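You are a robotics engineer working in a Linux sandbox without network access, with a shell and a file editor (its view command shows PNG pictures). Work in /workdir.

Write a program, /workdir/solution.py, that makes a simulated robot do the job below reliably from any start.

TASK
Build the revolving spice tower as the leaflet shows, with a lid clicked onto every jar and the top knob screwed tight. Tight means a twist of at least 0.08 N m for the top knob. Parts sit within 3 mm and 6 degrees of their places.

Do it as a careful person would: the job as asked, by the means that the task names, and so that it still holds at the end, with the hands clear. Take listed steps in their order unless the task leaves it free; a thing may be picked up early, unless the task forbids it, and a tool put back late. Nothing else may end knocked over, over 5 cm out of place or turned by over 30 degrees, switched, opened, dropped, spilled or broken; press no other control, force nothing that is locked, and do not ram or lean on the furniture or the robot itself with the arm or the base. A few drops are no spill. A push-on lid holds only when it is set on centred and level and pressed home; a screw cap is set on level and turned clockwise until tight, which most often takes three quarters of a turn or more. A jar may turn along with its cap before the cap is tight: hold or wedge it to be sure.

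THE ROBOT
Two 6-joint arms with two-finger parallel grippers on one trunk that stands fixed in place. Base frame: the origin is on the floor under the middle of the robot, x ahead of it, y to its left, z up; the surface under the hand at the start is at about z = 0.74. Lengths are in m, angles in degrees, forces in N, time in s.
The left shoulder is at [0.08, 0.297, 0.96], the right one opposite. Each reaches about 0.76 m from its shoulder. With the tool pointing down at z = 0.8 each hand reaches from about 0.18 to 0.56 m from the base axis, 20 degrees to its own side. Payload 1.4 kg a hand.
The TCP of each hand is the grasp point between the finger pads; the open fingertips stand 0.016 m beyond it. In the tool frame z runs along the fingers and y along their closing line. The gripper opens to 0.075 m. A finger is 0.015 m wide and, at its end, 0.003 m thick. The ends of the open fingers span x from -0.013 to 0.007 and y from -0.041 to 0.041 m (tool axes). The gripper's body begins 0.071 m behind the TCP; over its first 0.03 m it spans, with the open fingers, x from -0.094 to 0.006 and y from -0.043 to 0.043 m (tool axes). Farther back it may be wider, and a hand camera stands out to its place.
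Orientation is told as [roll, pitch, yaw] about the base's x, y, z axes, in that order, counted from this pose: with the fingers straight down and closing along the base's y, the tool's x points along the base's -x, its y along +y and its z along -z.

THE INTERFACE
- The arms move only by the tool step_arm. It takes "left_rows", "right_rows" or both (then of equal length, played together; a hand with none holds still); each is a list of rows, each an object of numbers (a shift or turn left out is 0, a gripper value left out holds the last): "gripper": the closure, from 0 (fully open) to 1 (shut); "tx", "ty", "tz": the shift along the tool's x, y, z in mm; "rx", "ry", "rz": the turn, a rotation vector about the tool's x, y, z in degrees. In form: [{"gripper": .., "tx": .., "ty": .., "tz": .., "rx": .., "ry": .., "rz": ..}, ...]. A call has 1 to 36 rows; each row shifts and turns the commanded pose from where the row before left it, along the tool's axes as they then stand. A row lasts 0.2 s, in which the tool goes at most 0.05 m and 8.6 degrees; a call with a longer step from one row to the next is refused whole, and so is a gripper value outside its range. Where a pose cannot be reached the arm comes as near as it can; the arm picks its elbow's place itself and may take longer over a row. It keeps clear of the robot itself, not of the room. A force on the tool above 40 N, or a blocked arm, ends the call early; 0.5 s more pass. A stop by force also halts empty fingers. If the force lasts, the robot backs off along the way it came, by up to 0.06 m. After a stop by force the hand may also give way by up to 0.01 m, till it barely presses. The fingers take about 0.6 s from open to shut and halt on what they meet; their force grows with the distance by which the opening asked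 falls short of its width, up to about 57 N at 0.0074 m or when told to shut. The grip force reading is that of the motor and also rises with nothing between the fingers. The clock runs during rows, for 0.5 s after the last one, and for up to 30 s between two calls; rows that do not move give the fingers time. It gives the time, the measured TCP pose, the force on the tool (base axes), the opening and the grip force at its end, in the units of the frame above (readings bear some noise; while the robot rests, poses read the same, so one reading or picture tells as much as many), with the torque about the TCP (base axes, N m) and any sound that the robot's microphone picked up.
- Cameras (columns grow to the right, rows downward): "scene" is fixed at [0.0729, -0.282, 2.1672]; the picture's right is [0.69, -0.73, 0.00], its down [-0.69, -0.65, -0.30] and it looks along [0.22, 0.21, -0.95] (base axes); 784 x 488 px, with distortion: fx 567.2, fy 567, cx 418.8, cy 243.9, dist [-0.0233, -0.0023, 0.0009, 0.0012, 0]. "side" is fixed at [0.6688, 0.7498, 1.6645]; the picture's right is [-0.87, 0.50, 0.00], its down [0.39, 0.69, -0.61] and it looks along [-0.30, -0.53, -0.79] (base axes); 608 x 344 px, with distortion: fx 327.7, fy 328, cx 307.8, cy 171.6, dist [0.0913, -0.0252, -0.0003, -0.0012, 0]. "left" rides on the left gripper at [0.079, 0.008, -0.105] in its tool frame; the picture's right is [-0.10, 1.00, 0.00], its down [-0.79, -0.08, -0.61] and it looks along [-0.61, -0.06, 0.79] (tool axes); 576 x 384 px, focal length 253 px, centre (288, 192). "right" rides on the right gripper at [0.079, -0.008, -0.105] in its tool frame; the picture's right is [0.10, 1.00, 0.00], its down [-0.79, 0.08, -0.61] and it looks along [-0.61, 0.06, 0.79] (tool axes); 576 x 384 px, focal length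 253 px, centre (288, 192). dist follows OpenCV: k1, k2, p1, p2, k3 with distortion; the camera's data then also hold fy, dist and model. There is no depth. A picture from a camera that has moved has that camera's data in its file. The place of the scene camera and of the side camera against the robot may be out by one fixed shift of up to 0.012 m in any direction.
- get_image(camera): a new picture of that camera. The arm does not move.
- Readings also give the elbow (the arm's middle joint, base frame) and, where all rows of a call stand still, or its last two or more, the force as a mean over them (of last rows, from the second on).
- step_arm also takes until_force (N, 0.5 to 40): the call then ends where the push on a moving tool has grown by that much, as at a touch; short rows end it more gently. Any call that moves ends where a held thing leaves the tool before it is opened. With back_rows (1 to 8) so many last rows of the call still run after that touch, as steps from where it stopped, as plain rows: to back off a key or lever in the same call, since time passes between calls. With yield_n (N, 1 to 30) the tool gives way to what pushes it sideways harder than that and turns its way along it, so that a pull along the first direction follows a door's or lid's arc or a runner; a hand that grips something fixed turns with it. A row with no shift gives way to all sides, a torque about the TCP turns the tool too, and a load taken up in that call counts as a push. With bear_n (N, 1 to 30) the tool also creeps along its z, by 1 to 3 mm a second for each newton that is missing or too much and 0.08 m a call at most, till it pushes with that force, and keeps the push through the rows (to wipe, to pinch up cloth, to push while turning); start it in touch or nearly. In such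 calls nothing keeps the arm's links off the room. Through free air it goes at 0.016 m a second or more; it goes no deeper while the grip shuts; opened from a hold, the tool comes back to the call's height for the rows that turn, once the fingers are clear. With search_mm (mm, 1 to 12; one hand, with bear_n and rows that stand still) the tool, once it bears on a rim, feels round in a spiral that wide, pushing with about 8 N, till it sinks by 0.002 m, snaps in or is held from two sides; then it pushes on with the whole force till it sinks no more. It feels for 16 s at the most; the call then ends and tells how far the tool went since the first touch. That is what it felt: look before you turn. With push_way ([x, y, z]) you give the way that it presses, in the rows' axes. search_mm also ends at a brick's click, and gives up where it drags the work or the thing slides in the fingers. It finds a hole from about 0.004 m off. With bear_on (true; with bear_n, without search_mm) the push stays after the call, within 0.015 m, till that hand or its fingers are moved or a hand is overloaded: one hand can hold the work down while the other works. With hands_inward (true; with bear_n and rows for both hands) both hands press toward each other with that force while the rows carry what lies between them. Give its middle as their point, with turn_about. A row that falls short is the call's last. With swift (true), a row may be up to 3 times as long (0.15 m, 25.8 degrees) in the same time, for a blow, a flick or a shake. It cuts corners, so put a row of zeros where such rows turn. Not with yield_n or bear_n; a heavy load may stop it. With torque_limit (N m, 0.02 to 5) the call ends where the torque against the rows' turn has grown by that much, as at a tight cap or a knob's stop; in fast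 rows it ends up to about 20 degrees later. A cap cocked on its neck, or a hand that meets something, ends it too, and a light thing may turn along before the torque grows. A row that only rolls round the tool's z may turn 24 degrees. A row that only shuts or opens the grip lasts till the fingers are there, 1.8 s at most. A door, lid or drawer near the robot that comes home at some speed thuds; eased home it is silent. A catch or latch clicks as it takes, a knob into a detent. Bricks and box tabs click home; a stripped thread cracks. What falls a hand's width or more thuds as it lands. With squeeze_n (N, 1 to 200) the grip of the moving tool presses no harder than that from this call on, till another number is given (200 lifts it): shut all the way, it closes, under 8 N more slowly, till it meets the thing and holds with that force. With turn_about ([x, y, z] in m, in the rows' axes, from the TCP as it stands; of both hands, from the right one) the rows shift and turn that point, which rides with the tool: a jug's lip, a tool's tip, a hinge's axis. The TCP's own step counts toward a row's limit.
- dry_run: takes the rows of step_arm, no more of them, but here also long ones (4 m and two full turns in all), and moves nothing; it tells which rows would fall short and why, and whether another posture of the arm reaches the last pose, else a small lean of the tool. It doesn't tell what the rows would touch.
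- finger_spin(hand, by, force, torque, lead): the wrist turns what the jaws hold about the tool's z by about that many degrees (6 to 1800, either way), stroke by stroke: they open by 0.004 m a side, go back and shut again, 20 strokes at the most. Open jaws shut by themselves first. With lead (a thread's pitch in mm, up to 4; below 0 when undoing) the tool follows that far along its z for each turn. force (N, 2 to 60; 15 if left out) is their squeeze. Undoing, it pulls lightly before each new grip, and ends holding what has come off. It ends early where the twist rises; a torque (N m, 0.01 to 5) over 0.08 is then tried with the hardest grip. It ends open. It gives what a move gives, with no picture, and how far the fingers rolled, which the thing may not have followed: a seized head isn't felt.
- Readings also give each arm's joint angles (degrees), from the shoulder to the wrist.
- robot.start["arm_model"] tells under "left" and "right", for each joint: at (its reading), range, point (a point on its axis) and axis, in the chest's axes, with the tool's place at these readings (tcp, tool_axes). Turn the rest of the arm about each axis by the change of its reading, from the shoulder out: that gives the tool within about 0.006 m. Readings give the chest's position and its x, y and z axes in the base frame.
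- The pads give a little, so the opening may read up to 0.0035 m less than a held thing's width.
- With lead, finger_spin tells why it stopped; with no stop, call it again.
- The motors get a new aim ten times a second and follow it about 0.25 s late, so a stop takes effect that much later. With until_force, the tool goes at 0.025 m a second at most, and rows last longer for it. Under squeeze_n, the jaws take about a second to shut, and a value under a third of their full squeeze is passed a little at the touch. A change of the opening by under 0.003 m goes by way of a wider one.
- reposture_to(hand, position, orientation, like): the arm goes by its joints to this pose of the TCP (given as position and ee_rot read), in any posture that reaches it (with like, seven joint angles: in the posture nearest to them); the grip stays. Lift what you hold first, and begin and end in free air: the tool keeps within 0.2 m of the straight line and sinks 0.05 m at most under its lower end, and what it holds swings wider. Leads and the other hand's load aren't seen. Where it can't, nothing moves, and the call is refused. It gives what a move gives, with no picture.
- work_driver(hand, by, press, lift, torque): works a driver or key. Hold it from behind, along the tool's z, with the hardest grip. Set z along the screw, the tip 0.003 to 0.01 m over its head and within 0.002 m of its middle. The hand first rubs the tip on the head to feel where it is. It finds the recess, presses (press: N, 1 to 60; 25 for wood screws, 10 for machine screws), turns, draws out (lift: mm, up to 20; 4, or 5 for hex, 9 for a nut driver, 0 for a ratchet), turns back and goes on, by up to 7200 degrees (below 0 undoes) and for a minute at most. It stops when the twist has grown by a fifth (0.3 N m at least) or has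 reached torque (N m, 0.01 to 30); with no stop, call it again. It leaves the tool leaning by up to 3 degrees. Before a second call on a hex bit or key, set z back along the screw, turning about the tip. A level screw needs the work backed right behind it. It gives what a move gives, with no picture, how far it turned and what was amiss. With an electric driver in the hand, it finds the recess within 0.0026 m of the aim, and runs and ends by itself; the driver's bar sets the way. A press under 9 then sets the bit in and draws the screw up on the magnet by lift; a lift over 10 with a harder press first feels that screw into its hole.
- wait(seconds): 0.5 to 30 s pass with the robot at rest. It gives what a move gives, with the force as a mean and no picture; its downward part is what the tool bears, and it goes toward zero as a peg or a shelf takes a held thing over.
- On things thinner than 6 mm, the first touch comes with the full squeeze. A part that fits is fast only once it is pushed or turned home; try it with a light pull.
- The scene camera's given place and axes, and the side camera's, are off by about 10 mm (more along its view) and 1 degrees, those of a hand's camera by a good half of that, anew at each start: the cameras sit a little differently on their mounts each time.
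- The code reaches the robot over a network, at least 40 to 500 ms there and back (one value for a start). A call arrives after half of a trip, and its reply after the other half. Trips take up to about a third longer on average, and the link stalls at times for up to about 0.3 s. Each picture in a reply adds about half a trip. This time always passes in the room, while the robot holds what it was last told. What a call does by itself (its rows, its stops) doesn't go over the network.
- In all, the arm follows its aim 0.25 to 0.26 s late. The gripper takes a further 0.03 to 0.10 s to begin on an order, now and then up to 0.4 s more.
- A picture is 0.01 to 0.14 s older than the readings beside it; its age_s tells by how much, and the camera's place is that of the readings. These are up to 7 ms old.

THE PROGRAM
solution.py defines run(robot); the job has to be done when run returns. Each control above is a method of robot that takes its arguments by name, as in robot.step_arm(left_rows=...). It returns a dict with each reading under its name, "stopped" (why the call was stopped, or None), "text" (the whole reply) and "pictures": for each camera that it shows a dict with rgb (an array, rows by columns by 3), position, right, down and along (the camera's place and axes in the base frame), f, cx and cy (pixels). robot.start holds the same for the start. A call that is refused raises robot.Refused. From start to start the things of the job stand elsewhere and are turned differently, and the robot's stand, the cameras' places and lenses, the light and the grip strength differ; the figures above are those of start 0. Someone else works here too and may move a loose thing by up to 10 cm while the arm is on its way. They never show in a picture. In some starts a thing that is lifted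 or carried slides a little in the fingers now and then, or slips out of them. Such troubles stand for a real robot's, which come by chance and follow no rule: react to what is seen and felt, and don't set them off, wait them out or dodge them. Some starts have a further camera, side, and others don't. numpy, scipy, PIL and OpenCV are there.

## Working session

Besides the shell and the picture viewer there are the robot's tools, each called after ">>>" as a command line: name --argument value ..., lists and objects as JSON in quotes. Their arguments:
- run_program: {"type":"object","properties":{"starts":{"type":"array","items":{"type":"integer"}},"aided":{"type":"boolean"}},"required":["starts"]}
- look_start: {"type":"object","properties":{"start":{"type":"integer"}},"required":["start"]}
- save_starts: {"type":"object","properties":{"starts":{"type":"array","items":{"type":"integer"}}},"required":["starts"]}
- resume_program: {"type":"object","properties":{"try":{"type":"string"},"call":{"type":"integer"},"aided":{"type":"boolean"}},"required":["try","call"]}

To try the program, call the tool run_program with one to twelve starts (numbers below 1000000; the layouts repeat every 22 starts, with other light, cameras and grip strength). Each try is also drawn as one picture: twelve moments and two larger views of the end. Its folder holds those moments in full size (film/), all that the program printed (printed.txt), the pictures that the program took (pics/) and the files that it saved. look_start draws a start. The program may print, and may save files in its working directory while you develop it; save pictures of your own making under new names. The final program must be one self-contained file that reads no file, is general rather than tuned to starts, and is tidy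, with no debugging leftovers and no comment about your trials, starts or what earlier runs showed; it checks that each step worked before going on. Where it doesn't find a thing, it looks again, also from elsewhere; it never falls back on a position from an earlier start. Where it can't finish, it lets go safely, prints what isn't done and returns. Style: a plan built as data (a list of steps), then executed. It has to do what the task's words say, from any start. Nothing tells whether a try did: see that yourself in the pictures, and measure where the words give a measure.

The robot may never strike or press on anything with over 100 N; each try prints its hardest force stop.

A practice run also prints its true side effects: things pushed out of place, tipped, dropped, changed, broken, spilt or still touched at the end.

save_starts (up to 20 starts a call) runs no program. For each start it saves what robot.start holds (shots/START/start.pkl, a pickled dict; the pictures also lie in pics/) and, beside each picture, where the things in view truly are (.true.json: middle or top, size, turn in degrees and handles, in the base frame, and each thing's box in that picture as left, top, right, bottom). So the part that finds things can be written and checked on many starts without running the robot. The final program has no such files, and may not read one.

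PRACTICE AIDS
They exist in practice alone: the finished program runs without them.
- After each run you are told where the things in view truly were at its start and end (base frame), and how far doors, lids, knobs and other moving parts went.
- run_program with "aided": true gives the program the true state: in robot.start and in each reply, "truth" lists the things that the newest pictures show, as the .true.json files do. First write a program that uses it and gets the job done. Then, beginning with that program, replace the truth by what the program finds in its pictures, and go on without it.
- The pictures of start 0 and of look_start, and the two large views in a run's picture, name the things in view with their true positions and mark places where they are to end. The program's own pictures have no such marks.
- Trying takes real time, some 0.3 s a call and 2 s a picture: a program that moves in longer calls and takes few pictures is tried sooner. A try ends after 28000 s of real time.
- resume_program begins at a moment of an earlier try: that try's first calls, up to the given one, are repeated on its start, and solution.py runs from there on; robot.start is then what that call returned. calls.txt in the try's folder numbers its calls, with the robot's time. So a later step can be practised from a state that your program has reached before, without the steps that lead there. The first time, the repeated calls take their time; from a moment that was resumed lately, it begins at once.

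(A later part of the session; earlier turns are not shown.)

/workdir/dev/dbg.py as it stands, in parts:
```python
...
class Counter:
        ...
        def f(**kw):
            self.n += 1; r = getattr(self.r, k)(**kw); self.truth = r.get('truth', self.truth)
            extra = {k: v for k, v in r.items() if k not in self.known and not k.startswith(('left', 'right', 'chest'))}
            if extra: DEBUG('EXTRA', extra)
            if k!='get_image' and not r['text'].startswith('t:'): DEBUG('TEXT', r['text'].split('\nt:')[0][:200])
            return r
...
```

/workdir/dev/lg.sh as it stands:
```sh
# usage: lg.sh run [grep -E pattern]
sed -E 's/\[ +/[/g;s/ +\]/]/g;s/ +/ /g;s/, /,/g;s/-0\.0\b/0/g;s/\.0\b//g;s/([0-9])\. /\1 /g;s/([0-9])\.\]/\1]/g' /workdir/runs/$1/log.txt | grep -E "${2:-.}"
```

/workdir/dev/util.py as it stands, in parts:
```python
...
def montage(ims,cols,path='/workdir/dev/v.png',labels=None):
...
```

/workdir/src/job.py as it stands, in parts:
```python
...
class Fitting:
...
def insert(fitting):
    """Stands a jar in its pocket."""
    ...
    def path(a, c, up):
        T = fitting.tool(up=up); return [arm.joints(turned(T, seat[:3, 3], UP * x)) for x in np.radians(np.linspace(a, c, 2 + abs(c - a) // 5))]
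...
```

>>> run_program --starts '[22,23,32,3,25,24]' --aided true

```text
start 22: the program ran to its end; ended at 709 s after 301 calls; force stops 0; side effects: sp spacer is still touched; picture: runs/017_start22/film.png
truly, at the start (base frame, m): spice tower foot middle [0.49, 0.09, 0.838], turned -90.0 degrees; large carousel middle [0.521, 0.269, 0.764], turned -2.0 degrees; large spice jar middle [0.281, 0.16, 0.767], turned -78.0 degrees; large spice jar middle [0.367, 0.369, 0.776], turned -16.0 degrees; large spice jar middle [0.276, 0.244, 0.767], turned -97.0 degrees; large spice jar middle [0.555, 0.519, 0.767], turned 14.0 degrees; small carousel middle [0.528, -0.095, 0.78], turned -90.0 degrees; small spice jar middle [0.5, -0.197, 0.772], turned 18.0 degrees; small spice jar middle [0.418, -0.106, 0.772], turned 117.0 degrees; small spice jar middle [0.334, -0.088, 0.772], turned 115.0 degrees; small spice jar middle [0.712, -0.176, 0.763], turned 163.0 degrees; spacer tube middle [0.279, 0.082, 0.75], turned 89.0 degrees; large spice jar lid middle [0.366, 0.567, 0.746], turned -6.0 degrees; large spice jar lid middle [0.714, 0.42, 0.746], turned 68.0 degrees; large spice jar lid middle [0.28, 0.431, 0.746], turned -116.0 degrees; large spice jar lid middle [0.482, 0.387, 0.755], turned 102.0 degrees
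truly, at the end (base frame, m): spice tower foot middle [0.485, 0.087, 0.838], turned -85.0 degrees; large carousel middle [0.485, 0.088, 0.782], turned -2.0 degrees; large spice jar middle [0.452, 0.056, 0.798], turned -119.0 degrees; large spice jar middle [0.517, 0.054, 0.798], turned -30.0 degrees; large spice jar middle [0.453, 0.122, 0.798], turned -55.0 degrees; small carousel middle [0.528, -0.095, 0.78], turned -90.0 degrees; small spice jar middle [0.5, -0.197, 0.772], turned 18.0 degrees; small spice jar middle [0.418, -0.106, 0.772], turned 117.0 degrees; small spice jar middle [0.334, -0.088, 0.772], turned 114.0 degrees; small spice jar middle [0.712, -0.176, 0.763], turned 163.0 degrees; spacer tube middle [0.516, 0.086, 0.975], turned 22.0 degrees; large spice jar lid middle [0.517, 0.054, 0.825], turned 84.0 degrees; large spice jar lid middle [0.452, 0.056, 0.825], turned 90.0 degrees; large spice jar lid middle [0.453, 0.122, 0.825], turned -140.0 degrees; large spice jar lid middle [0.519, 0.119, 0.825], turned -48.0 degrees; small spice jar lid middle [0.289, -0.272, 0.746], turned -86.0 degrees

start 23: the program ran to its end; ended at 1307 s after 505 calls; force stops 0; side effects: none; picture: runs/017_start23/film.png
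truly, at the start (base frame, m): spice tower foot middle [0.49, 0.09, 0.838], turned -90.0 degrees; large carousel middle [0.523, 0.302, 0.764], turned 84.0 degrees; large spice jar middle [0.258, 0.217, 0.761], turned 96.0 degrees; large spice jar middle [0.327, 0.073, 0.776], turned 114.0 degrees; large spice jar middle [0.283, 0.491, 0.767], turned 131.0 degrees; large spice jar middle [0.287, 0.367, 0.767], turned -94.0 degrees; small carousel middle [0.528, -0.095, 0.78], turned -90.0 degrees; small spice jar middle [0.521, -0.199, 0.772], turned 57.0 degrees; small spice jar middle [0.309, -0.333, 0.763], turned 14.0 degrees; small spice jar middle [0.259, -0.145, 0.758], turned 88.0 degrees; small spice jar middle [0.292, -0.022, 0.763], turned -62.0 degrees; spacer tube middle [0.278, -0.21, 0.767], turned -85.0 degrees; large spice jar lid middle [0.458, 0.538, 0.746], turned 98.0 degrees; large spice jar lid middle [0.627, 0.466, 0.751], turned 59.0 degrees; large spice jar lid middle [0.71, 0.363, 0.746], turned 159.0 degrees; large spice jar lid middle [0.361, 0.526, 0.746], turned -67.0 degrees
truly, at the end (base frame, m): spice tower foot middle [0.491, 0.09, 0.838], turned -90.0 degrees; large carousel middle [0.491, 0.09, 0.782], turned -17.0 degrees; large spice jar middle [0.513, 0.049, 0.798], turned 77.0 degrees; large spice jar middle [0.386, 0.0, 0.776], turned 112.0 degrees; large spice jar middle [0.469, 0.13, 0.798], turned 10.0 degrees; large spice jar middle [0.532, 0.111, 0.798], turned 44.0 degrees; small carousel middle [0.528, -0.095, 0.78], turned -90.0 degrees; small spice jar middle [0.521, -0.199, 0.772], turned 57.0 degrees; small spice jar middle [0.309, -0.333, 0.763], turned 14.0 degrees; small spice jar middle [0.259, -0.145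, 0.758], turned 88.0 degrees; small spice jar middle [0.292, -0.022, 0.763], turned -62.0 degrees; spacer tube middle [0.278, -0.21, 0.767], turned -85.0 degrees; large spice jar lid middle [0.458, 0.538, 0.746], turned 98.0 degrees; large spice jar lid middle [0.627, 0.466, 0.751], turned 59.0 degrees; large spice jar lid middle [0.71, 0.363, 0.746], turned 159.0 degrees; large spice jar lid middle [0.361, 0.526, 0.746], turned -67.0 degrees

start 32: the program ran to its end; ended at 674 s after 353 calls; force stops 0; side effects: sp large lid2 is still touched; picture: runs/017_start32/film.png
truly, at the start (base frame, m): spice tower foot middle [0.44, 0.14, 0.838], turned -90.0 degrees; large carousel middle [0.478, 0.325, 0.764], turned -90.0 degrees; large spice jar middle [0.305, 0.255, 0.776], turned -90.0 degrees; large spice jar middle [0.268, 0.328, 0.776], turned 163.0 degrees; large spice jar middle [0.297, 0.433, 0.776], turned 60.0 degrees; large spice jar middle [0.577, 0.448, 0.772], turned -167.0 degrees; small carousel middle [0.452, -0.07, 0.78], turned -140.0 degrees; small spice jar middle [0.235, 0.223, 0.763], turned 111.0 degrees; small spice jar middle [0.641, -0.258, 0.763], turned -90.0 degrees; small spice jar middle [0.316, -0.178, 0.772], turned -160.0 degrees; small spice jar middle [0.628, -0.087, 0.763], turned 164.0 degrees; spacer tube middle [0.326, 0.334, 0.776], turned -159.0 degrees; large spice jar lid middle [0.311, 0.171, 0.755], turned 83.0 degrees; large spice jar lid middle [0.277, 0.59, 0.746], turned 76.0 degrees; large spice jar lid middle [0.319, 0.509, 0.755], turned 81.0 degrees; large spice jar lid middle [0.481, 0.555, 0.746], turned -105.0 degrees
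truly, at the end (base frame, m): spice tower foot middle [0.439, 0.14, 0.838], turned -90.0 degrees; large carousel middle [0.439, 0.141, 0.782], turned -83.0 degrees; large spice jar middle [0.476, 0.112, 0.798], turned -23.0 degrees; large spice jar middle [0.467, 0.177, 0.798], turned -59.0 degrees; large spice jar middle [0.403, 0.169, 0.837], turned -24.0 degrees; large spice jar middle [0.411, 0.104, 0.798], turned -112.0 degrees; small carousel middle [0.452, -0.07, 0.78], turned -140.0 degrees; small spice jar middle [0.235, 0.223, 0.763], turned 111.0 degrees; small spice jar middle [0.641, -0.258, 0.763], turned -90.0 degrees; small spice jar middle [0.316, -0.178, 0.772], turned -160.0 degrees; small spice jar middle [0.628, -0.087, 0.763], turned 164.0 degrees; spacer tube middle [0.326, 0.334, 0.776], turned -159.0 degrees; large spice jar lid middle [0.467, 0.177, 0.825], turned -106.0 degrees; large spice jar lid middle [0.411, 0.104, 0.825], turned 88.0 degrees; large spice jar lid middle [0.402, 0.169, 0.864], turned -3.0 degrees; large spice jar lid middle [0.476, 0.112, 0.825], turned 8.0 degrees

start 3: the program ran to its end; ended at 298 s after 139 calls; force stops 0; side effects: sp knob is still touched; picture: runs/017_start3/film.png
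truly, at the start (base frame, m): spice tower foot middle [0.44, 0.04, 0.838], turned -90.0 degrees; large carousel middle [0.478, 0.225, 0.764], turned -90.0 degrees; large spice jar middle [0.214, 0.055, 0.767], turned 84.0 degrees; large spice jar middle [0.226, 0.2, 0.767], turned 85.0 degrees; large spice jar middle [0.238, 0.287, 0.772], turned -128.0 degrees; large spice jar middle [0.342, 0.214, 0.776], turned -27.0 degrees; small carousel middle [0.478, -0.145, 0.78], turned -90.0 degrees; small spice jar middle [0.23, -0.081, 0.763], turned 168.0 degrees; small spice jar middle [0.317, 0.079, 0.772], turned 81.0 degrees; small spice jar middle [0.311, -0.403, 0.763], turned 0.0 degrees; small spice jar middle [0.503, -0.266, 0.772], turned -83.0 degrees; spacer tube middle [0.232, -0.14, 0.767], turned -151.0 degrees; large spice jar lid middle [0.639, 0.318, 0.746], turned -28.0 degrees; large spice jar lid middle [0.225, 0.377, 0.746], turned 43.0 degrees; large spice jar lid middle [0.457, 0.502, 0.746], turned -61.0 degrees; large spice jar lid middle [0.495, 0.368, 0.755], turned -145.0 degrees
truly, at the end (base frame, m): spice tower foot middle [0.44, 0.04, 0.838], turned -90.0 degrees; large carousel middle [0.44, 0.04, 0.782], turned -76.0 degrees; large spice jar middle [0.214, 0.055, 0.767], turned 84.0 degrees; large spice jar middle [0.226, 0.2, 0.767], turned 85.0 degrees; large spice jar middle [0.238, 0.287, 0.772], turned -128.0 degrees; large spice jar middle [0.342, 0.214, 0.776], turned -26.0 degrees; small carousel middle [0.478, -0.145, 0.78], turned -90.0 degrees; small spice jar middle [0.23, -0.081, 0.763], turned 168.0 degrees; small spice jar middle [0.317, 0.079, 0.772], turned 82.0 degrees; small spice jar middle [0.311, -0.403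, 0.763], turned 0.0 degrees; small spice jar middle [0.503, -0.266, 0.772], turned -83.0 degrees; spacer tube middle [0.232, -0.14, 0.767], turned -151.0 degrees; large spice jar lid middle [0.639, 0.318, 0.746], turned -28.0 degrees; large spice jar lid middle [0.225, 0.377, 0.746], turned 43.0 degrees; large spice jar lid middle [0.457, 0.502, 0.746], turned -61.0 degrees; large spice jar lid middle [0.495, 0.368, 0.755], turned -145.0 degrees

start 25: the program ran to its end; ended at 593 s after 273 calls; force stops 0; side effects: none; picture: runs/017_start25/film.png
truly, at the start (base frame, m): spice tower foot middle [0.44, 0.04, 0.838], turned -90.0 degrees; large carousel middle [0.478, 0.225, 0.764], turned -90.0 degrees; large spice jar middle [0.214, 0.055, 0.767], turned 84.0 degrees; large spice jar middle [0.226, 0.2, 0.767], turned 85.0 degrees; large spice jar middle [0.238, 0.287, 0.772], turned -128.0 degrees; large spice jar middle [0.342, 0.214, 0.776], turned -27.0 degrees; small carousel middle [0.478, -0.145, 0.78], turned -90.0 degrees; small spice jar middle [0.23, -0.081, 0.763], turned 168.0 degrees; small spice jar middle [0.317, 0.079, 0.772], turned 81.0 degrees; small spice jar middle [0.311, -0.403, 0.763], turned 0.0 degrees; small spice jar middle [0.503, -0.266, 0.772], turned -83.0 degrees; spacer tube middle [0.232, -0.14, 0.767], turned -151.0 degrees; large spice jar lid middle [0.639, 0.318, 0.746], turned -28.0 degrees; large spice jar lid middle [0.225, 0.377, 0.746], turned 43.0 degrees; large spice jar lid middle [0.457, 0.502, 0.746], turned -61.0 degrees; large spice jar lid middle [0.495, 0.368, 0.755], turned -145.0 degrees
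truly, at the end (base frame, m): spice tower foot middle [0.431, 0.023, 0.838], turned -112.0 degrees; large carousel middle [0.431, 0.023, 0.782], turned -104.0 degrees; large spice jar middle [0.214, 0.055, 0.767], turned 84.0 degrees; large spice jar middle [0.226, 0.2, 0.767], turned 85.0 degrees; large spice jar middle [0.237, 0.287, 0.772], turned -128.0 degrees; large spice jar middle [0.342, 0.214, 0.776], turned -27.0 degrees; small carousel middle [0.478, -0.145, 0.78], turned -90.0 degrees; small spice jar middle [0.23, -0.081, 0.763], turned 168.0 degrees; small spice jar middle [0.317, 0.079, 0.772], turned 81.0 degrees; small spice jar middle [0.311, -0.403, 0.763], turned 0.0 degrees; small spice jar middle [0.503, -0.266, 0.772], turned -83.0 degrees; spacer tube middle [0.232, -0.14, 0.767], turned -151.0 degrees; large spice jar lid middle [0.639, 0.318, 0.746], turned -28.0 degrees; large spice jar lid middle [0.225, 0.377, 0.746], turned 43.0 degrees; large spice jar lid middle [0.457, 0.502, 0.746], turned -61.0 degrees; large spice jar lid middle [0.495, 0.368, 0.755], turned -145.0 degrees

start 24: the program ran to its end; ended at 428 s after 214 calls; force stops 0; side effects: none; picture: runs/017_start24/film.png
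truly, at the start (base frame, m): spice tower foot middle [0.569, 0.034, 0.838], turned -109.0 degrees; large carousel middle [0.578, 0.225, 0.764], turned -90.0 degrees; large spice jar middle [0.333, 0.079, 0.767], turned 122.0 degrees; large spice jar middle [0.424, 0.156, 0.776], turned 93.0 degrees; large spice jar middle [0.643, 0.47, 0.767], turned 83.0 degrees; large spice jar middle [0.794, 0.344, 0.767], turned 65.0 degrees; small carousel middle [0.556, -0.149, 0.78], turned 10.0 degrees; small spice jar middle [0.341, -0.386, 0.763], turned -82.0 degrees; small spice jar middle [0.549, -0.431, 0.763], turned -148.0 degrees; small spice jar middle [0.431, -0.425, 0.763], turned -92.0 degrees; small spice jar middle [0.734, -0.318, 0.763], turned -10.0 degrees; spacer tube middle [0.318, -0.118, 0.767], turned 178.0 degrees; large spice jar lid middle [0.413, 0.437, 0.752], turned 90.0 degrees; large spice jar lid middle [0.421, 0.226, 0.755], turned -176.0 degrees; large spice jar lid middle [0.331, 0.418, 0.746], turned 155.0 degrees; large spice jar lid middle [0.438, 0.348, 0.755], turned 18.0 degrees
truly, at the end (base frame, m): spice tower foot middle [0.569, 0.034, 0.838], turned -110.0 degrees; large carousel middle [0.569, 0.034, 0.782], turned -179.0 degrees; large spice jar middle [0.537, 0.001, 0.798], turned 113.0 degrees; large spice jar middle [0.601, 0.067, 0.798], turned -29.0 degrees; large spice jar middle [0.602, 0.003, 0.798], turned -144.0 degrees; large spice jar middle [0.996, 0.545, 0.762], turned 51.0 degrees; small carousel middle [0.556, -0.149, 0.78], turned 10.0 degrees; small spice jar middle [0.341, -0.386, 0.763], turned -82.0 degrees; small spice jar middle [0.549, -0.431, 0.763], turned -148.0 degrees; small spice jar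 middle [0.431, -0.425, 0.763], turned -92.0 degrees; small spice jar middle [0.734, -0.318, 0.763], turned -10.0 degrees; spacer tube middle [0.318, -0.118, 0.767], turned 178.0 degrees; large spice jar lid middle [0.413, 0.437, 0.752], turned 90.0 degrees; large spice jar lid middle [0.421, 0.226, 0.755], turned -176.0 degrees; large spice jar lid middle [0.331, 0.418, 0.746], turned 155.0 degrees; large spice jar lid middle [0.438, 0.348, 0.755], turned 18.0 degrees
```

```bash
cd /workdir; for s in 22 32; do echo == $s; bash dev/lg.sh 017_start$s | sed -n '/saved p06/,$p' | grep -vE "descend|^ |EXTRA|revolve|saved" | cut -c1-130; done
```

```text
== 22
436 plan red lid [0.47 0.39 0.75] [-0 0 1] 2.83 [('left',40,40,40)]
444 hover red lid 0.92 [-2.58 -0.56 1.03]
449 grip 45.4 46
455 held 0.691 [0.3 0 1 0 0.7 -0]
455 tower 0.656 [0.6 0 -0.7 0.2 0.1 -0]
462 hook 0.31 [5.62 0.03 2.34] [-3.85 -0.14 -0.32]
466 held 0.758 [-0 0 0 0 0.1 -0]
466 tower 0.641 [0.2 0.4 0.6 -0.3 -0.4 -0.2]
472 hook 0.32 [6.48 -0.18 4.39] [-4.96 1.28 0.53]
476 held 0.746 [-0 0 0 0 -0 -0]
476 tower 0.653 [-0.4 -0.7 -0.1 0.2 0.5 -0.1]
483 hook 0.31 [5.18 0.22 2.33] [-4.3 -0.75 -0.81]
487 held 0.746 [-0 -0 0 -0 -0 0]
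487 tower 0.661 [0.2 0.3 -0 -0.1 -0.4 -0]
494 hook 0.31 [6.15 -0.37 2.86] [-2.2 0.06 0.79]
497 on [-1.85 0.76 4.95] []
499 press 4 [-3 -1.17 3.91] ['snap']
503 tower 0.542 [-1.3 0.6 0.2 0.3 1.2 -0.1]
503 placed red lid 0.918 [-1.4 0.6 2.1 -0.5 -1.6 0]
503 plan red lid [0.36 0.57 0.74] [0 0 1] 2.795 [('left',40,40,39)]
520 tower 0.356 [-0.4 -1.2 0.4 -0.4 -0.7 0.5]
520 plan red lid [0.36 0.57 0.74] [0 0 1] 2.796 [('left',40,40,40)]
529 hover red lid 0.91 [-1.74 -1.35 1.07]
534 grip 44.6 46
541 held 0.603 [0.4 -0.2 1 -0.1 0.7 0]
541 tower 0.67 [-0.1 -0.1 -0.4 -0.1 -0.2 -4.7]
548 hook 0.31 [6.57 -1.13 3.19] [-3.19 -0.24 -0.14]
551 on [-1.92 0.12 4.89] []
553 press 4 [-2.11 -0.25 4.2] ['snap']
557 tower 0.572 [-0.1 0.8 0.8 0.2 0.8 -0]
557 placed red lid 0.918 [-0.7 0.4 1.3 -0.6 -1.4 -0]
557 plan red lid [0.71 0.43 0.74] [-0 0 1] 3.19 [('left',44,44,43)]
574 tower 0.487 [1 -0.8 -1 -0.2 -1 -20]
574 plan red lid [0.71 0.43 0.74] [-0 0 1] 3.327 [('left',44,44,44)]
584 hover red lid 0.908 [-1.37 -0.11 1.06]
589 grip 45.4 46
598 held 0.648 [0.4 -0 1.2 -0.1 0.6 0]
598 tower 0.488 [0.2 -0.5 -0.8 0.1 0.2 0.2]
605 hook 0.38 [6.74 -0.89 3.09] [-2.61 -0.27 -0.15]
608 on [-1.94 0.31 5.45] []
610 press 4 [-1.8 -0.06 4.74] ['snap']
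614 tower 0.49 [-1.2 1 1.7 0.3 0.6 -0.2]
614 placed red lid 0.919 [-0.7 0.6 1.4 -1.2 -1.2 0]
614 plan red lid [0.27 0.43 0.74] [-0 0 1] 3.796 [('left',40,40,39)]
632 tower 0.622 [-1.8 -2.4 0.4 -0.1 -1.4 -19.7]
632 plan red lid [0.27 0.43 0.74] [-0 0 1] 3.906 [('left',40,40,41)]
642 hover red lid 0.908 [-2.04 0.01 1.01]
646 grip 45.4 46
653 held 0.555 [0.6 0.1 1.4 0.2 0.9 -0]
653 tower 0.688 [-1.5 -1.2 -1.1 -0.5 0.9 -2]
661 hook 0.31 [6.5 -0.41 3] [-3.43 -0.68 -0.26]
664 on [-2.12 0.02 4.7] []
666 press 4 [-2.22 -1.08 3.43] ['snap']
670 tower 0.71 [-1 1.3 2.7 -0 -0.3 0.3]
670 placed red lid 0.916 [-0 0 0.1 -0.3 -0.3 -0]
670 plan spacer tube [0.25 0.08 0.75] [1 -0 0.02] 3.727 [('left',72,-17,72)]
686 hover spacer tube 0.872 [-3.36 0.47 1.01]
691 grip 19.8 22
700 held 0.428 [-1 -0.3 6.2 0.8 -0.7 0.1]
700 tower 0.125 [-0.1 0.1 -3.8 0.4 0.4 12]
700 TROUBLE the tower is not where it was 9 ['proceed','__init__','look']
704 held 0.384 [1.8 -1.2 -0.1 -1.3 -2.8 0]
704 tower 0.256 [-0 0 0 0 0 -20]
704 TROUBLE the tower is not where it was 9 ['proceed','__init__','look']
708 held 0.379 [-0.1 -0 -0.1 -0 0.1 -0]
708 tower 0.329 [-0 0 0 0 0 0]
708 TROUBLE the tower is not where it was 9 ['proceed','__init__','look']
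708 Traceback (most recent call last):
<run_path>.Trouble: the tower is not where it was
== 32
349 plan red lid [0.31 0.17 0.75] [-0 -0 1] 2.869 [('right',40,40,40)]
356 hover red lid 0.918 [-0.94 -1.42 0.75]
360 grip 45 46
365 held 0.808 [-0.1 0.1 0.1 -0.1 0.8 0]
365 tower 0.696 [0.4 0.7 -0.2 0.4 0 -0.2]
371 hook 0.32 [5.23 -1.21 4.05] [-4.63 0.7 0.26]
374 held 0.815 [0 0 0 -0.1 0.1 0]
374 tower 0.721 [0.6 -1 -0.3 -0 -0.1 -0.4]
380 hook 0.33 [4.92 -0.61 2.87] [-2.52 1.54 -0.31]
382 on [-3.1 0.59 5.53] []
384 press 4 [-2.6 1.88 4.82] ['snap']
387 tower 0.7 [-1.7 0.2 0.3 -1 0.4 0.1]
387 placed red lid 0.907 [-0.3 -0.9 1.9 1.7 -0.8 0]
387 plan red lid [0.48 0.55 0.74] [0 -0 1] 2.803 [('left',40,40,40)]
404 hover red lid 0.914 [0.39 0.75 0.45]
408 grip 44.8 46
415 held 0.594 [0.3 -0.1 0 -0.1 -1.3 0.1]
415 tower 0.335 [0.5 -0 1 0.4 0 2.8]
415 TROUBLE the tower is not where it was 9 ['proceed','__init__','look']
418 held 0.624 [0 -0.1 0 -0.1 -0.1 0]
418 tower 0.703 [1.7 -0.2 -0.6 0.1 -0.4 -3.2]
424 hook 0.28 [4.63 1.84 2.28] [-3.19 -1.2 -0.26]
427 on [-2.25 -1.04 4.95] []
428 press 4 [-2.44 -0.29 3.58] []
429 press 8 [-0.26 -0.88 3.72] ['snap']
433 tower 0.62 [-0.8 0.5 0.7 0.4 0.7 0.9]
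433 placed red lid 0.913 [-0.8 0.4 1.5 -0.6 -1.3 0]
433 plan red lid [0.28 0.59 0.74] [-0 -0 1] 2.808 [('left',40,40,39)]
448 tower 0.537 [0.9 -0.8 -0.7 -0.4 -1.1 -16.9]
448 plan red lid [0.28 0.59 0.74] [-0 -0 1] 2.905 [('left',40,40,41)]
456 hover red lid 0.909 [-1.11 2.36 0.15]
460 grip 45.1 46
466 held 0.725 [0.1 0.1 0.3 -0.3 0.4 0.1]
466 tower 0.566 [0.2 -0.1 -0.3 0.1 0.2 0.1]
472 hook 0.31 [5.91 1.35 2.62] [-2.9 -0.27 -0.63]
475 on [-2.47 0.59 5.79] []
476 press 4 [-3.75 0.77 5.33] []
477 press 8 [-1.52 -0.78 4.65] ['snap']
481 tower 0.523 [-1 1 1 0.3 0.7 0.2]
481 placed red lid 0.916 [-0.7 0.5 1.3 -0.9 -1.1 -0]
481 plan red lid [0.32 0.51 0.75] [-0 -0 1] 2.857 [('left',40,40,40)]
496 tower 0.554 [1.8 0.1 0.5 -0.1 -1.8 -17.2]
496 plan red lid [0.32 0.51 0.75] [-0 -0 1] 2.963 [('left',40,40,41)]
503 hover red lid 0.913 [0.99 1.08 0.16]
506 grip 45.1 46
513 held 0.645 [0.5 -0.1 1.2 -0.3 0.6 0.1]
513 tower 0.366 [-0.6 -0.4 -0.9 0.3 1.3 -3.4]
519 hook 0.31 [5.67 -0.68 2.52] [0.2 0.53 1.33]
522 on [2.05 0.59 10.71] []
523 press 4 [1.44 0.76 10.56] []
524 press 8 [0.55 0.64 10.46] []
525 press 12 [-1.32 -2.81 9.15] []
528 held 0.684 [0 -0.1 0 -0.2 -0.1 -0]
528 tower 0.537 [0.6 -1.3 0.3 -0.5 -0.4 4]
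534 hook 0.32 [4.83 1.26 3.5] [-4.54 -1.28 0.37]
537 held 0.567 [1.6 0.1 1.2 0.1 -5.5 -0.1]
537 tower 0.557 [-0.4 0.3 0.1 -0.1 -0.4 0.1]
543 hook 0.23 [5.93 -0.45 2.21] [-0.46 0.81 0.99]
546 on [-0.12 0.45 7.05] []
547 press 4 [-0.73 -0.56 6.45] []
548 press 8 [-0.69 1.57 6.5] []
549 press 12 [-1.08 1.69 6.13] []
553 held 0.626 [-1.2 -0.1 -2.2 -0.2 3.4 0.1]
553 tower 0.585 [0 -0.6 -0.9 0.2 0.5 0.2]
558 hook 0.28 [4.88 0.55 1.84] [-2.74 -0.19 -0.66]
561 on [-2.18 0.39 5.02] []
562 press 4 [-3.96 1.22 4.54] []
566 held 0.62 [-0.1 -0.1 0.7 -0.1 2.1 0]
566 tower 0.51 [1.2 1.7 0.6 -0 -0.3 0.2]
566 TROUBLE the red lid does not click on 7 ['proceed','click_on']
569 held 0.559 [-0 0.1 -0 0.2 0.1 -0]
569 tower 0.553 [-0.9 -0.8 -0.3 -0.1 0.3 0.2]
574 hook 0.32 [5.93 1.35 3.21] [-4.38 -0.22 -0.44]
577 held 0.569 [1.4 0 1.1 0 -4.8 -0]
577 tower 0.55 [0.1 0.7 0.7 -0.1 -0.5 -0.1]
583 hook 0.24 [7.02 -0.08 2.9] [-0.44 0.11 1.13]
586 on [-0.48 -0.27 7.07] []
587 press 4 [-1.66 0.28 6.37] []
588 press 8 [-0.58 0.51 6.16] []
590 press 12 [-1.16 0.69 5.5] []
593 held 0.623 [-1 -0 -1.3 -0.1 4.6 0.1]
593 tower 0.546 [-0.3 -1.4 -1 0.2 0.5 -0.4]
599 hook 0.32 [4.96 1.9 1.85] [-3.2 0.55 -0.86]
601 on [-3.42 0.41 6.38] []
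603 press 4 [-5.03 -0.34 5.51] []
606 held 0.651 [0 0 0 -0.1 -0 0]
606 tower 0.604 [-0.5 -0.6 1.6 -0.4 -0.5 0.2]
612 hook 0.33 [6.39 0.51 3.19] [-3.54 -0.3 -0.38]
615 held 0.474 [2.9 0.2 -1.2 0.3 -0.8 -0.1]
615 tower 0.628 [-0 1.1 0.5 0.1 0 0]
615 TROUBLE the red lid does not click on 7 ['proceed','click_on']
618 held 0.531 [-0.1 -0.3 -0.1 -0.2 0.4 0]
618 tower 0.693 [0.5 0.6 -1.3 0.3 0.5 0.2]
624 hook 0.31 [5.03 1.28 3.27] [-3.81 0.92 0.25]
627 held 0.43 [0.2 0 0.2 -0 -0.6 0]
627 tower 0.673 [-0.5 -0.5 1 -0.2 -0.3 0.1]
633 hook 0.31 [6.09 1.51 3.05] [-2.71 -1.09 -0.31]
636 on [-1.18 -0.12 5.65] []
637 press 4 [-2.46 0.64 4.85] []
638 press 8 [-2.04 0.87 5.38] []
639 press 12 [-2.47 0.6 4.04] []
642 held 0.688 [-0.2 -0.2 -0.2 -0.1 0.5 -0]
642 tower 0.668 [0.8 0.1 -0.6 0.1 0 0.6]
648 hook 0.33 [5.23 1.37 3.66] [-0.32 0.41 1.76]
651 on [-1.28 -0.88 5.36] []
652 press 4 [-2.88 0.77 4.52] []
654 press 8 [-2.24 0.13 4.46] []
655 press 12 [-2.04 1.06 2.68] []
658 held 0.694 [-0 -0.1 -0 -0 -0 -0]
658 tower 0.646 [0.4 0.1 0.3 -0.3 -0.4 0.1]
664 hook 0.34 [6 1.96 3.31] [-3.34 -0.1 -0.62]
667 on [-1.38 0.32 5.44] []
668 press 4 [-2.92 1.66 4.88] []
669 press 8 [-2.1 -0.46 4.81] []
671 press 12 [-1.46 -0.88 2.86] []
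674 held 0.781 [0 -0.1 -0.2 0.4 -0.5 -0]
674 tower 0.459 [-2.1 1.6 1.2 0.7 0.9 -0.1]
674 TROUBLE the red lid does not click on 7 ['proceed','click_on']
674 Traceback (most recent call last):
<run_path>.Trouble: the red lid does not click on
```

```bash
cd /workdir && bash dev/lg.sh 017_start32 EXTRA | cut -c1-100; python - <<'E'
import sys;sys.path.insert(0,'/workdir/dev')
from util import *
fs=['017_start22/s0520_rev*','017_start22/s0574_rev*','017_start22/s0700_above*','017_start32/s0415_ab*','017_start32/s0496_rev*','017_start32/s0513_ab*']
fs=[glob.glob('/workdir/runs/'+f)[0] for f in fs]
montage([cv2.resize(np.array(Image.open(f))[0:640,200:950],None,fx=.68,fy=.68,interpolation=cv2.INTER_AREA) for f in fs],3,labels=[f[18:] for f in fs])
E
```

```text
382 EXTRA {'heard': 'snap'}
428 EXTRA {'heard': 'snap'}
476 EXTRA {'heard': 'snap'}
671 EXTRA {'heard': 'snap'}
```

View /workdir/dev/v.png

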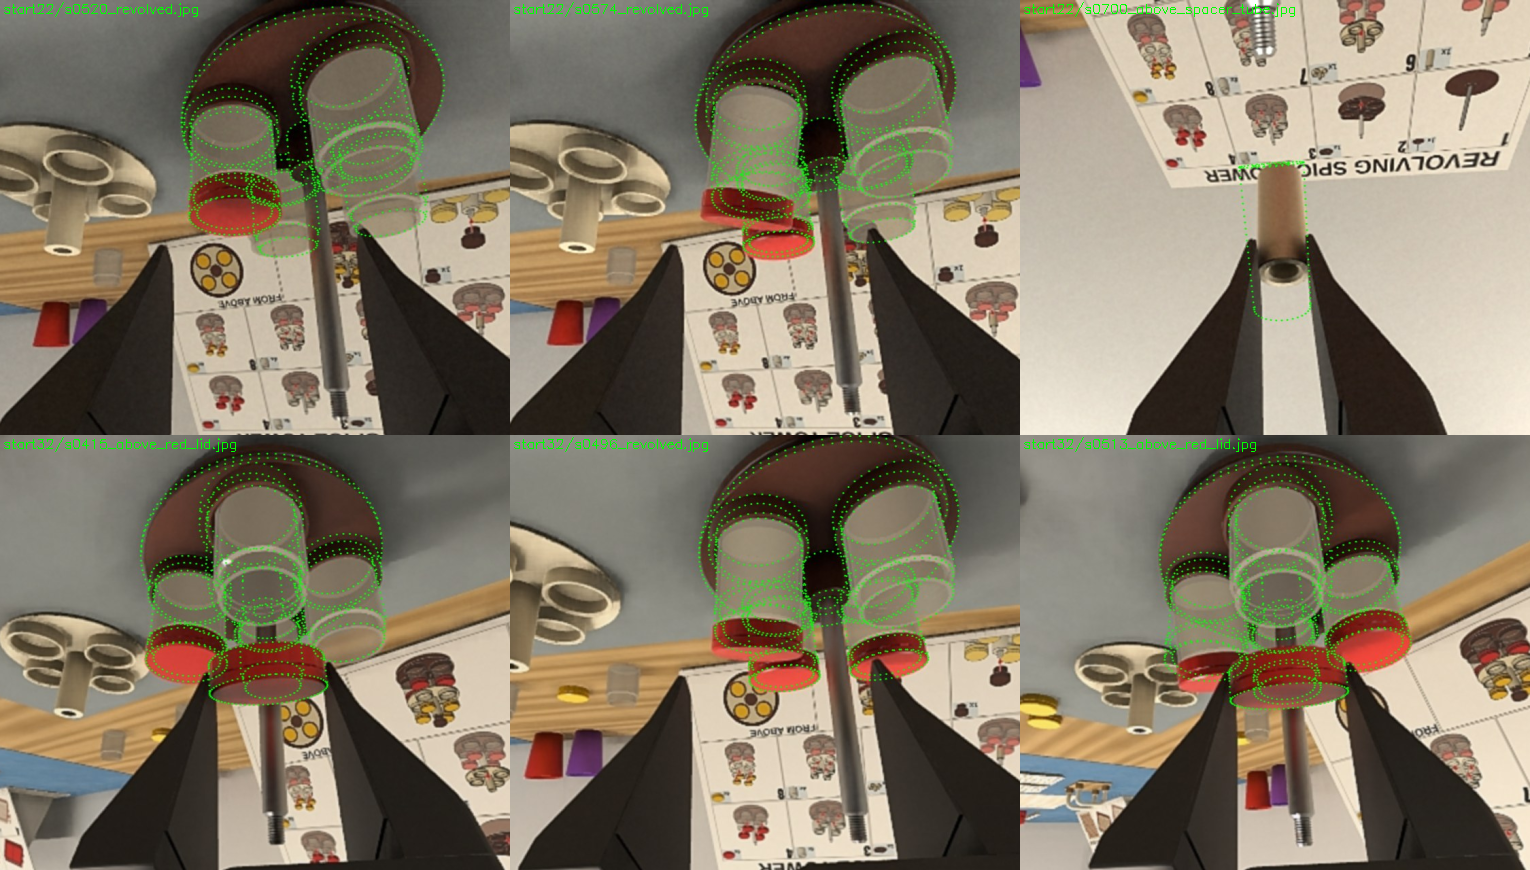

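```bash
cd /workdir && for s in 23 24; do echo == $s; bash dev/lg.sh 017_start$s | sed -n '/saved p05/,$p' | grep -vE "descend|^ |revolve|saved" | cut -c1-150 | head -42; done; bash dev/lg.sh 017_start22 "TROUBLE|FORGET|search|EXTRA|TEXT" | head
```

```text
== 23
362 search 4 [('large jar',[0.377,0.001,0.749],[0,0,1])] []
362 plan large jar [0.38 0 0.75] [-0 -0 1] 2.75 [('right',40,40,40)]
382 tower 0.548 [0.2 0.3 -0.8 0 -0.2 -14]
382 plan large jar [0.38 0 0.75] [-0 -0 1] 2.75 [('right',40,40,40)]
411 tower 0.675 [-0.4 0.6 0.6 0.2 -0.1 -14]
411 plan large jar [0.38 0 0.75] [-0 -0 1] 2.75 [('left',40,40,40)]
438 tower 0.64 [0.7 -0.5 0.1 -0.2 -0.1 14.2]
438 plan large jar [0.38 0 0.75] [-0 -0 1] 2.75 [('right',40,40,40)]
465 tower 0.675 [-0.3 0.3 -0.7 0.1 0.1 -13.6]
465 plan large jar [0.38 0 0.75] [-0 -0 1] 2.75 [('left',40,40,40)]
492 tower 0.636 [0.4 -0 0.6 -0.2 -0.1 13]
492 plan large jar [0.38 0 0.75] [-0 -0 1] 2.75 [('right',40,40,40)]
519 tower 0.676 [-1.2 0.6 -0.5 0.1 0.2 -13.9]
519 plan large jar [0.38 0 0.75] [-0 -0 1] 2.75 [('left',40,40,40)]
545 tower 0.644 [1 -0.9 0.7 0 -0.2 14.3]
545 plan large jar [0.38 0 0.75] [-0 -0 1] 2.75 [('right',40,40,40)]
572 tower 0.699 [-0.4 0.2 -0.7 -0 0.3 -15.5]
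572 plan large jar [0.38 0 0.75] [-0 -0 1] 2.75 [('left',40,40,40)]
597 tower 0.649 [1 0.4 0.7 -0.2 -0.3 15.8]
597 plan large jar [0.38 0 0.75] [-0 -0 1] 2.75 [('right',40,40,40)]
624 tower 0.694 [-0.9 -0.1 -0.9 0.3 0.2 -12]
624 plan large jar [0.38 0 0.75] [-0 -0 1] 2.75 [('left',40,40,40)]
650 tower 0.639 [0.8 -0.2 0.8 -0.3 -0.2 14.5]
650 plan large jar [0.38 0 0.75] [-0 -0 1] 2.75 [('right',40,40,40)]
676 tower 0.691 [-0.8 -0.1 -0.3 0.1 0.2 -13.3]
676 TROUBLE no large jar can be brought into a hand 7 ['proceed','fetch']
676 plan large jar [0.38 0 0.75] [-0 -0 1] 2.75 [('left',40,40,40)]
703 tower 0.662 [0.9 0.4 0.1 -0.2 -0.2 15.9]
703 plan large jar [0.38 0 0.75] [-0 -0 1] 2.75 [('right',40,40,40)]
729 tower 0.693 [-0.9 -0.2 -0.3 0.4 0.2 -12.3]
729 plan large jar [0.38 0 0.75] [-0 -0 1] 2.75 [('left',40,40,40)]
755 tower 0.643 [1.2 0.8 0.3 -0.5 -0.3 15.8]
755 plan large jar [0.38 0 0.75] [-0 -0 1] 2.751 [('right',40,40,40)]
783 tower 0.68 [-1.3 -0.5 -0.2 0.5 0.3 -12.5]
783 plan large jar [0.38 0 0.75] [-0 -0 1] 2.75 [('left',40,40,40)]
809 tower 0.649 [0.6 -0.6 0.4 -0.3 -0.2 15.4]
809 plan large jar [0.38 0 0.75] [-0 -0 1] 2.75 [('right',40,40,40)]
836 tower 0.717 [-0.8 0.6 -0.6 0.3 0.2 -14.7]
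836 plan large jar [0.38 0 0.75] [-0 -0 1] 2.75 [('left',40,40,40)]
862 tower 0.636 [0.7 -0.5 0.6 -0.3 -0.2 15.6]
862 plan large jar [0.38 0 0.75] [-0 -0 1] 2.75 [('right',40,40,40)]
888 tower 0.71 [-0.3 -0.2 -0.2 0.1 0.1 -15.1]
== 24
325 plan large jar [0.8 0.34 0.74] [-0 0 1] 7.551 [('left',64,64,64)]
343 hover large jar 0.763 [-2.46 -0.59 0.44]
347 grip 0 40
350 FORGET large jar [0.79 0.34 0.74]
350 TROUBLE the fingers missed the large jar 10 ['proceed','fetch','pick']
367 search 4 [] ['large jar']
367 TROUBLE a large jar is not to be seen 7 ['proceed','fetch']
427 search 17 [] ['large jar']
427 TROUBLE a large jar is not to be seen 7 ['proceed','fetch']
427 Traceback (most recent call last):
<run_path>.Trouble: a large jar is not to be seen
167 FORGET large jar [0.36 0.37 0.75]
167 TROUBLE the large jar is no longer where it was 13 ['proceed','fetch','pick','see_loose']
348 === saved search0348 call 148
348 search 4 [('large jar',[0.421,0.338,0.749],[0,0,1])] []
497 EXTRA {'heard': 'snap'}
551 EXTRA {'heard': 'snap'}
608 EXTRA {'heard': 'snap'}
664 EXTRA {'heard': 'snap'}
700 TROUBLE the tower is not where it was 9 ['proceed','__init__','look']
704 TROUBLE the tower is not where it was 9 ['proceed','__init__','look']
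```

```bash
cd /workdir && for s in 3 25; do echo == $s; bash dev/lg.sh 017_start$s | sed -n '/saved p02/,$p' | grep -vE "^ |revolve" | cut -c1-130 | sed -E 's/([0-9]\.[0-9])[0-9]( [-0-9]+\.?[0-9]?)[0-9]?( [-0-9]+\.?[0-9]?)[0-9]?\]/\1\2\3]/' | head -75; done
```

```text
== 3
145 === saved p02 call 62
145 plan top knob [0.2 0.1 0.7] [-0 0 1] 3.927 [('right',36,36,36)]
163 TEXT ["right hand out of reach,approached as far as the arm can: row 7 (row 7: the arm would meet the robot's body; short by 0
164 TROUBLE the right arm was stopped: out of reach 25 ['proceed','fetch','pick','go','travel','fly','follow','play']
164 plan top knob [0.2 0.1 0.7] [-0 0 1] 4.292 [('right',48,48,48)]
169 hover top knob 0.64 [0.7 2.3 1.2]
172 descend [[-1.3,1.9,-1.1]]
173 grip 32 32
180 held 0.612 [-0.9 -0.2 0.2 -0.3 2.6 0]
180 tower 0.437 [-5.5 -6.6 2.9 0.1 -0.1 0.1]
180 === saved knob call 75
192 descend [[-0.6,1.4,-1.6],[-0.3,1.7,1],[-0.6,1.5,0.4],[0,1.5,1.6]]
193 K1 [-0.1 1.3 9.9] [-0.04,0.05,-0.01] [0,-0.5,0.9] 32
197 K2 [1.8 -0.3 8.0] [-0.07,0.12,0] [1.1,1.4,4.3] 32
201 K2 [2.1 -0.9 8.0] [0.01,0,0.05] [-3.2,-3.2,-0.8] 32
202 K3 [2.2 5.3 8.3] [-0.04,-0.02,-0.04] [1.4,1.2,-0.1] 32
204 K3 [2.2 -0.3 8.1] [0.06,0,-0.02] [0.4,-0.3,-0.5] 32
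208 held 0.675 [0.1 -0.1 0.1 -0.1 -0.4 -0]
208 tower 0.549 [-2 -1.2 -2.4 0.2 0.3 -4]
217 descend [[-1.1,-2.5,-1.5],[-0.7,-2.3,0.1],[-0.1,0.3,0]]
219 K1 [0.2 -0.4 10.6] [-0.01,0.07,0.05] [0.7,0.4,1.7] 32
223 K2 [2.0 -0.2 10.6] [-0.06,0.05,0.01] [0.9,0.7,2.8] 32
227 K2 [1.4 0.2 10.5] [-0.04,0.05,0.08] [-0.9,-1.9,0.3] 32
228 K3 [1.9 5.4 10.7] [-0.05,0.01,0] [1.6,0.8,1.3] 32
230 K3 [2.0 -0.6 10.5] [-0.01,0.05,0.03] [1.2,0.4,0.3] 32
234 held 0.654 [0.1 -0 0.1 -0.1 -0.4 -0]
234 tower 0.554 [-1.1 -0.3 -0.8 -0.1 -0.1 -0]
236 descend [[0,-0.6,0.9]]
238 K1 [1.2 -1.2 11.3] [-0.03,0.09,-0.06] [0.6,0.3,1.5] 32
242 K2 [2.5 -0.3 11.4] [-0.05,0.04,0.04] [1,1.4,2.8] 32
246 K2 [1.1 -0.3 11.6] [-0.03,0.05,0.04] [-2.5,-2,-0.6] 32
247 K3 [1.4 6.3 11.5] [0.01,-0.08,-0.01] [0.4,-0.3,-0.6] 32
249 K3 [1.6 -0.8 11.4] [0.02,0.04,0.02] [0.2,-0.3,0] 32
253 held 0.689 [-0 0 0 -0.1 0 -0]
253 tower 0.511 [0.8 0.8 0 -0 0 0]
258 descend [[-0.9,-0.5,1.4],[-0.8,0.3,1.4]]
260 K1 [0.5 -0.4 11.3] [-0.1,0.07,0] [0.1,0.7,1.6] 32
264 K2 [2.4 -0.5 11.4] [-0.04,0.08,0.05] [0.9,0.4,3.4] 32
268 K2 [1.8 -1.1 11.4] [-0.03,0.06,0.03] [-1.4,-1.4,0] 32
269 K3 [2.0 5.1 11.6] [-0.03,0,0.01] [0.3,0,-0.2] 32
271 K3 [2.1 -0.8 11.4] [-0.04,0.05,0.05] [-0.4,-1,-0.2] 32
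275 held 0.631 [0 -0.1 0 -0.1 -0.2 -0]
275 tower 0.527 [-0.5 0.7 0.2 0.1 -0 4]
281 descend [[-1,1.4,0.9],[0.1,0.1,1]]
282 K1 [1.3 -0.2 11.2] [-0.08,0.05,-0.02] [-0.6,1.3,2.8] 32
286 K2 [2.0 -0.7 11.3] [-0.03,0.07,-0.02] [-0.1,0.2,2.9] 32
290 K2 [3.3 -1.0 11.8] [-0.01,0.03,0.03] [-1.9,-2.1,-0.6] 32
292 K3 [3.7 4.53 11.79] [-0.05,0.03,-0.02] [1.5,1.9,0.3] 32
293 K3 [3.6 -1.8 11.6] [-0.02,0.01,0.05] [-1.2,-0.3,-0.3] 32
297 held 0.664 [-0.2 -0.1 -0 -0.2 0.6 -0]
297 tower 0.585 [1.1 -1.5 -0.2 -0.1 -0.1 -4]
297 Traceback (most recent call last):
SystemExit
== 25
137 === saved p02 call 62
137 plan top knob [0.2 0.1 0.7] [0 0 1] 3.961 [('right',36,36,36)]
157 hover top knob 0.765 [0.1 2.95 0.7]
163 descend [[-2.4,-1.9,-0.1],[-1.1,-1.3,0.4]]
164 grip 32.2 32
171 held 0.565 [-1.4 -0.2 -0.1 -0.7 3.9 0]
171 tower 0.67 [0.7 -1.1 0.3 -0.1 0 0]
171 === saved knob call 75
177 descend [[-1.6,0.9,0.8],[-0.9,0.2,0.4]]
178 K1 [0.1 1.0 9.0] [-0.07,0.06,0.03] [0.3,0.6,2.6] 32.2
182 K2 [1.1 -0.4 6.3] [-0.06,0.08,0.02] [0.5,0.2,3.1] 32.2
186 K2 [1.1 0.2 6.5] [-0.03,0.02,0.04] [-1.5,-1.7,-0.1] 32.2
188 K3 [1.1 0.4 6.3] [0,-0.1,-0.05] [0.5,-1.1,-0.4] 32.2
189 K3 [1.2 -0.4 6.4] [0.05,-0.01,0.05] [-1.8,-2.2,-1.3] 32.2
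192 turn 0 [0.9 -0.1 6.4] [0.04,-0.03,0.06] [-2.9,-3.4,0.3] 32.2
195 turn 0 [0.1 -0.2 6.1] [0.1,-0.01,0.07] [-2.6,-4.1,-1.3] 32.2
197 knob 0.643 [-2.7 0.3 6.7]
197 truth spice tower foot [0.44,0.04,0.838] -90 0 [0.749,0.927]
208 turn 1 [1.5 0.1 7.5] [0.06,0.03,0.07] [-0.4,-0.9,0.9] 32.9
211 turn 1 [1.1 -0.5 7.5] [-0.05,-0.05,0.11] [-2.9,-5.2,0.4] 32.9
213 knob 0.61 [-2.5 -0.4 7.0]
224 turn 2 [1.4 0.2 8.4] [0.06,-0.03,0.08] [-1.9,-2.3,-0.1] 32.9
226 turn 2 [0.9 -0.4 8.2] [-0.02,-0.05,0.09] [-2.8,-3.5,-0.5] 32.9
228 knob 0.583 [-3.6 0.2 6.0]
239 turn 3 [1.1 0.2 7.0] [0.05,-0.04,0.05] [-3.3,-2.7,0.3] 32.5
242 turn 3 [0.7 -0.3 6.9] [0.04,0.03,0.01] [0.2,-0.7,1.6] 32.5
244 knob 0.636 [-3.4 -0.08 6.18]
244 truth spice tower foot [0.44,0.04,0.838] -90 0 [0.749,0.927]
255 turn 4 [-0.4 0.7 6.9] [0.05,-0.02,0.08] [0,-1.3,0.8] 32.9
258 turn 4 [-0.5 0.96 6.43] [0.05,-0.01,0.04] [-3.5,-4.4,0.3] 32.9
260 knob 0.63 [-3.0 0.4 5.4]
271 turn 5 [1.4 -0.0 6.6] [0.04,0,0.08] [0.3,-1.6,1.3] 32.9
273 turn 5 [1.1 -0.2 6.6] [0.09,-0.04,0.05] [-2.8,-4.8,0.3] 32.9
276 knob 0.664 [-3.0 -0.1 5.7]
287 turn 6 [1.7 -0.1 6.7] [0.09,-0.05,0.06] [-3.2,-3,-0.4] 32.5
289 turn 6 [1.2 -0.6 6.9] [-0.09,0.04,0.07] [-2.3,-2.9,0] 32.5
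292 knob 0.642 [-2.8 0.2 4.7]
292 truth spice tower foot [0.44,0.04,0.838] -90 0 [0.749,0.927]
303 turn 7 [1.0 0.1 4.8] [0.02,-0.06,0.03] [-1.7,-2,-0.4] 32.9
306 turn 7 [0.4 -0.3 4.5] [0.03,-0.03,0.06] [-3.1,-3.2,0.2] 32.9
308 knob 0.662 [-2.8 -0.1 4.9]
319 turn 8 [1.2 -0.1 6.1] [-0.01,-0.05,0.08] [-1.9,-3,-0.8] 32.5
321 turn 8 [0.6 -0.2 5.7] [-0.12,0,0.05] [-2.5,-3.4,-0.3] 32.5
324 knob 0.66 [-3.2 0.04 4.86]
334 turn 9 [1.0 0.0 5.7] [0.01,-0.03,0.07] [-2.7,-2.5,0.3] 32.9
337 turn 9 [0.6 -0.0 5.6] [-0.03,-0.02,0.1] [-2.8,-2.5,0.1] 32.9
339 knob 0.639 [-3.2 -0.0 4.3]
339 truth spice tower foot [0.44,0.04,0.838] -90 0 [0.749,0.927]
350 turn 10 [1.0 0.0 5.9] [0.07,-0.02,0.08] [-3.1,-3.4,-0.1] 32.9
353 turn 10 [0.6 -0.2 5.7] [-0.03,0.01,0.05] [-2,-5.5,-0.1] 32.9
355 knob 0.687 [-3.0 -0.1 4.0]
366 turn 11 [-0.1 0.46 3.64] [0.12,0.01,0.08] [-3.2,-3.1,0.2] 32.9
368 turn 11 [-0.3 0.3 3.3] [0.05,-0.02,0.09] [-2.5,-4.6,0] 32.9
371 knob 0.63 [-2.6 -0.0 3.7]
381 turn 12 [1.2 -0.2 5.2] [0.11,-0.08,0.05] [-2.8,-4,0.2] 32.5
384 turn 12 [1.0 -0.6 4.8] [0.04,-0.05,0.07] [-2.5,-3.6,-0.5] 32.5
386 knob 0.646 [-2.6 -0.5 3.7]
386 truth spice tower foot [0.44,0.04,0.838] -90 0 [0.749,0.927]
397 turn 13 [1.1 -0.22 5.22] [-0.04,0,0.08] [-1.3,-2.3,0.6] 32.9
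400 turn 13 [0.7 -0.5 4.9] [0,0,0.12] [-1.1,-4.5,-0.4] 32.9
402 knob 0.618 [-3.5 0.1 3.2]
413 turn 14 [1.1 0.0 3.5] [0.1,-0.03,0.09] [-2.7,-2.4,0.1] 32.9
415 turn 14 [0.3 -0.5 2.9] [0.07,-0.03,0.07] [-3.2,-3.5,0.2] 32.9
418 knob 0.639 [-2.9 0.22 2.87]
428 turn 15 [1.8 -0.18 4.05] [0.08,0,0.05] [-2.6,-3.6,-0.4] 32.9
431 turn 15 [1.1 -0.8 3.7] [0.09,-0.06,0.09] [-3.7,-5.1,0] 32.9
433 knob 0.618 [-2.8 -0.2 2.2]
433 truth spice tower foot [0.44,0.04,0.838] -90 0 [0.749,0.927]
444 turn 16 [1.3 -0.6 2.5] [0.06,-0.03,0.09] [-3.3,-3.5,-0.3] 32.5
447 turn 16 [1.1 -0.8 2.3] [0,0.03,0.06] [-2.1,-3.4,0.7] 32.5
450 knob 0.685 [-3.0 0.1 2.3]
460 turn 17 [1.0 0.0 3.3] [0.02,-0.06,0.07] [-2.4,-2,-0.3] 32.9
463 turn 17 [0.6 -0.5 2.9] [0.02,-0.03,0.06] [-1.6,-4.5,-0.4] 32.9
465 knob 0.659 [-2.8 -0.2 2.1]
477 turn 18 [1.7 -0.1 3.4] [0.08,0,0.11] [-3.2,-3.1,0.8] 32.9
```

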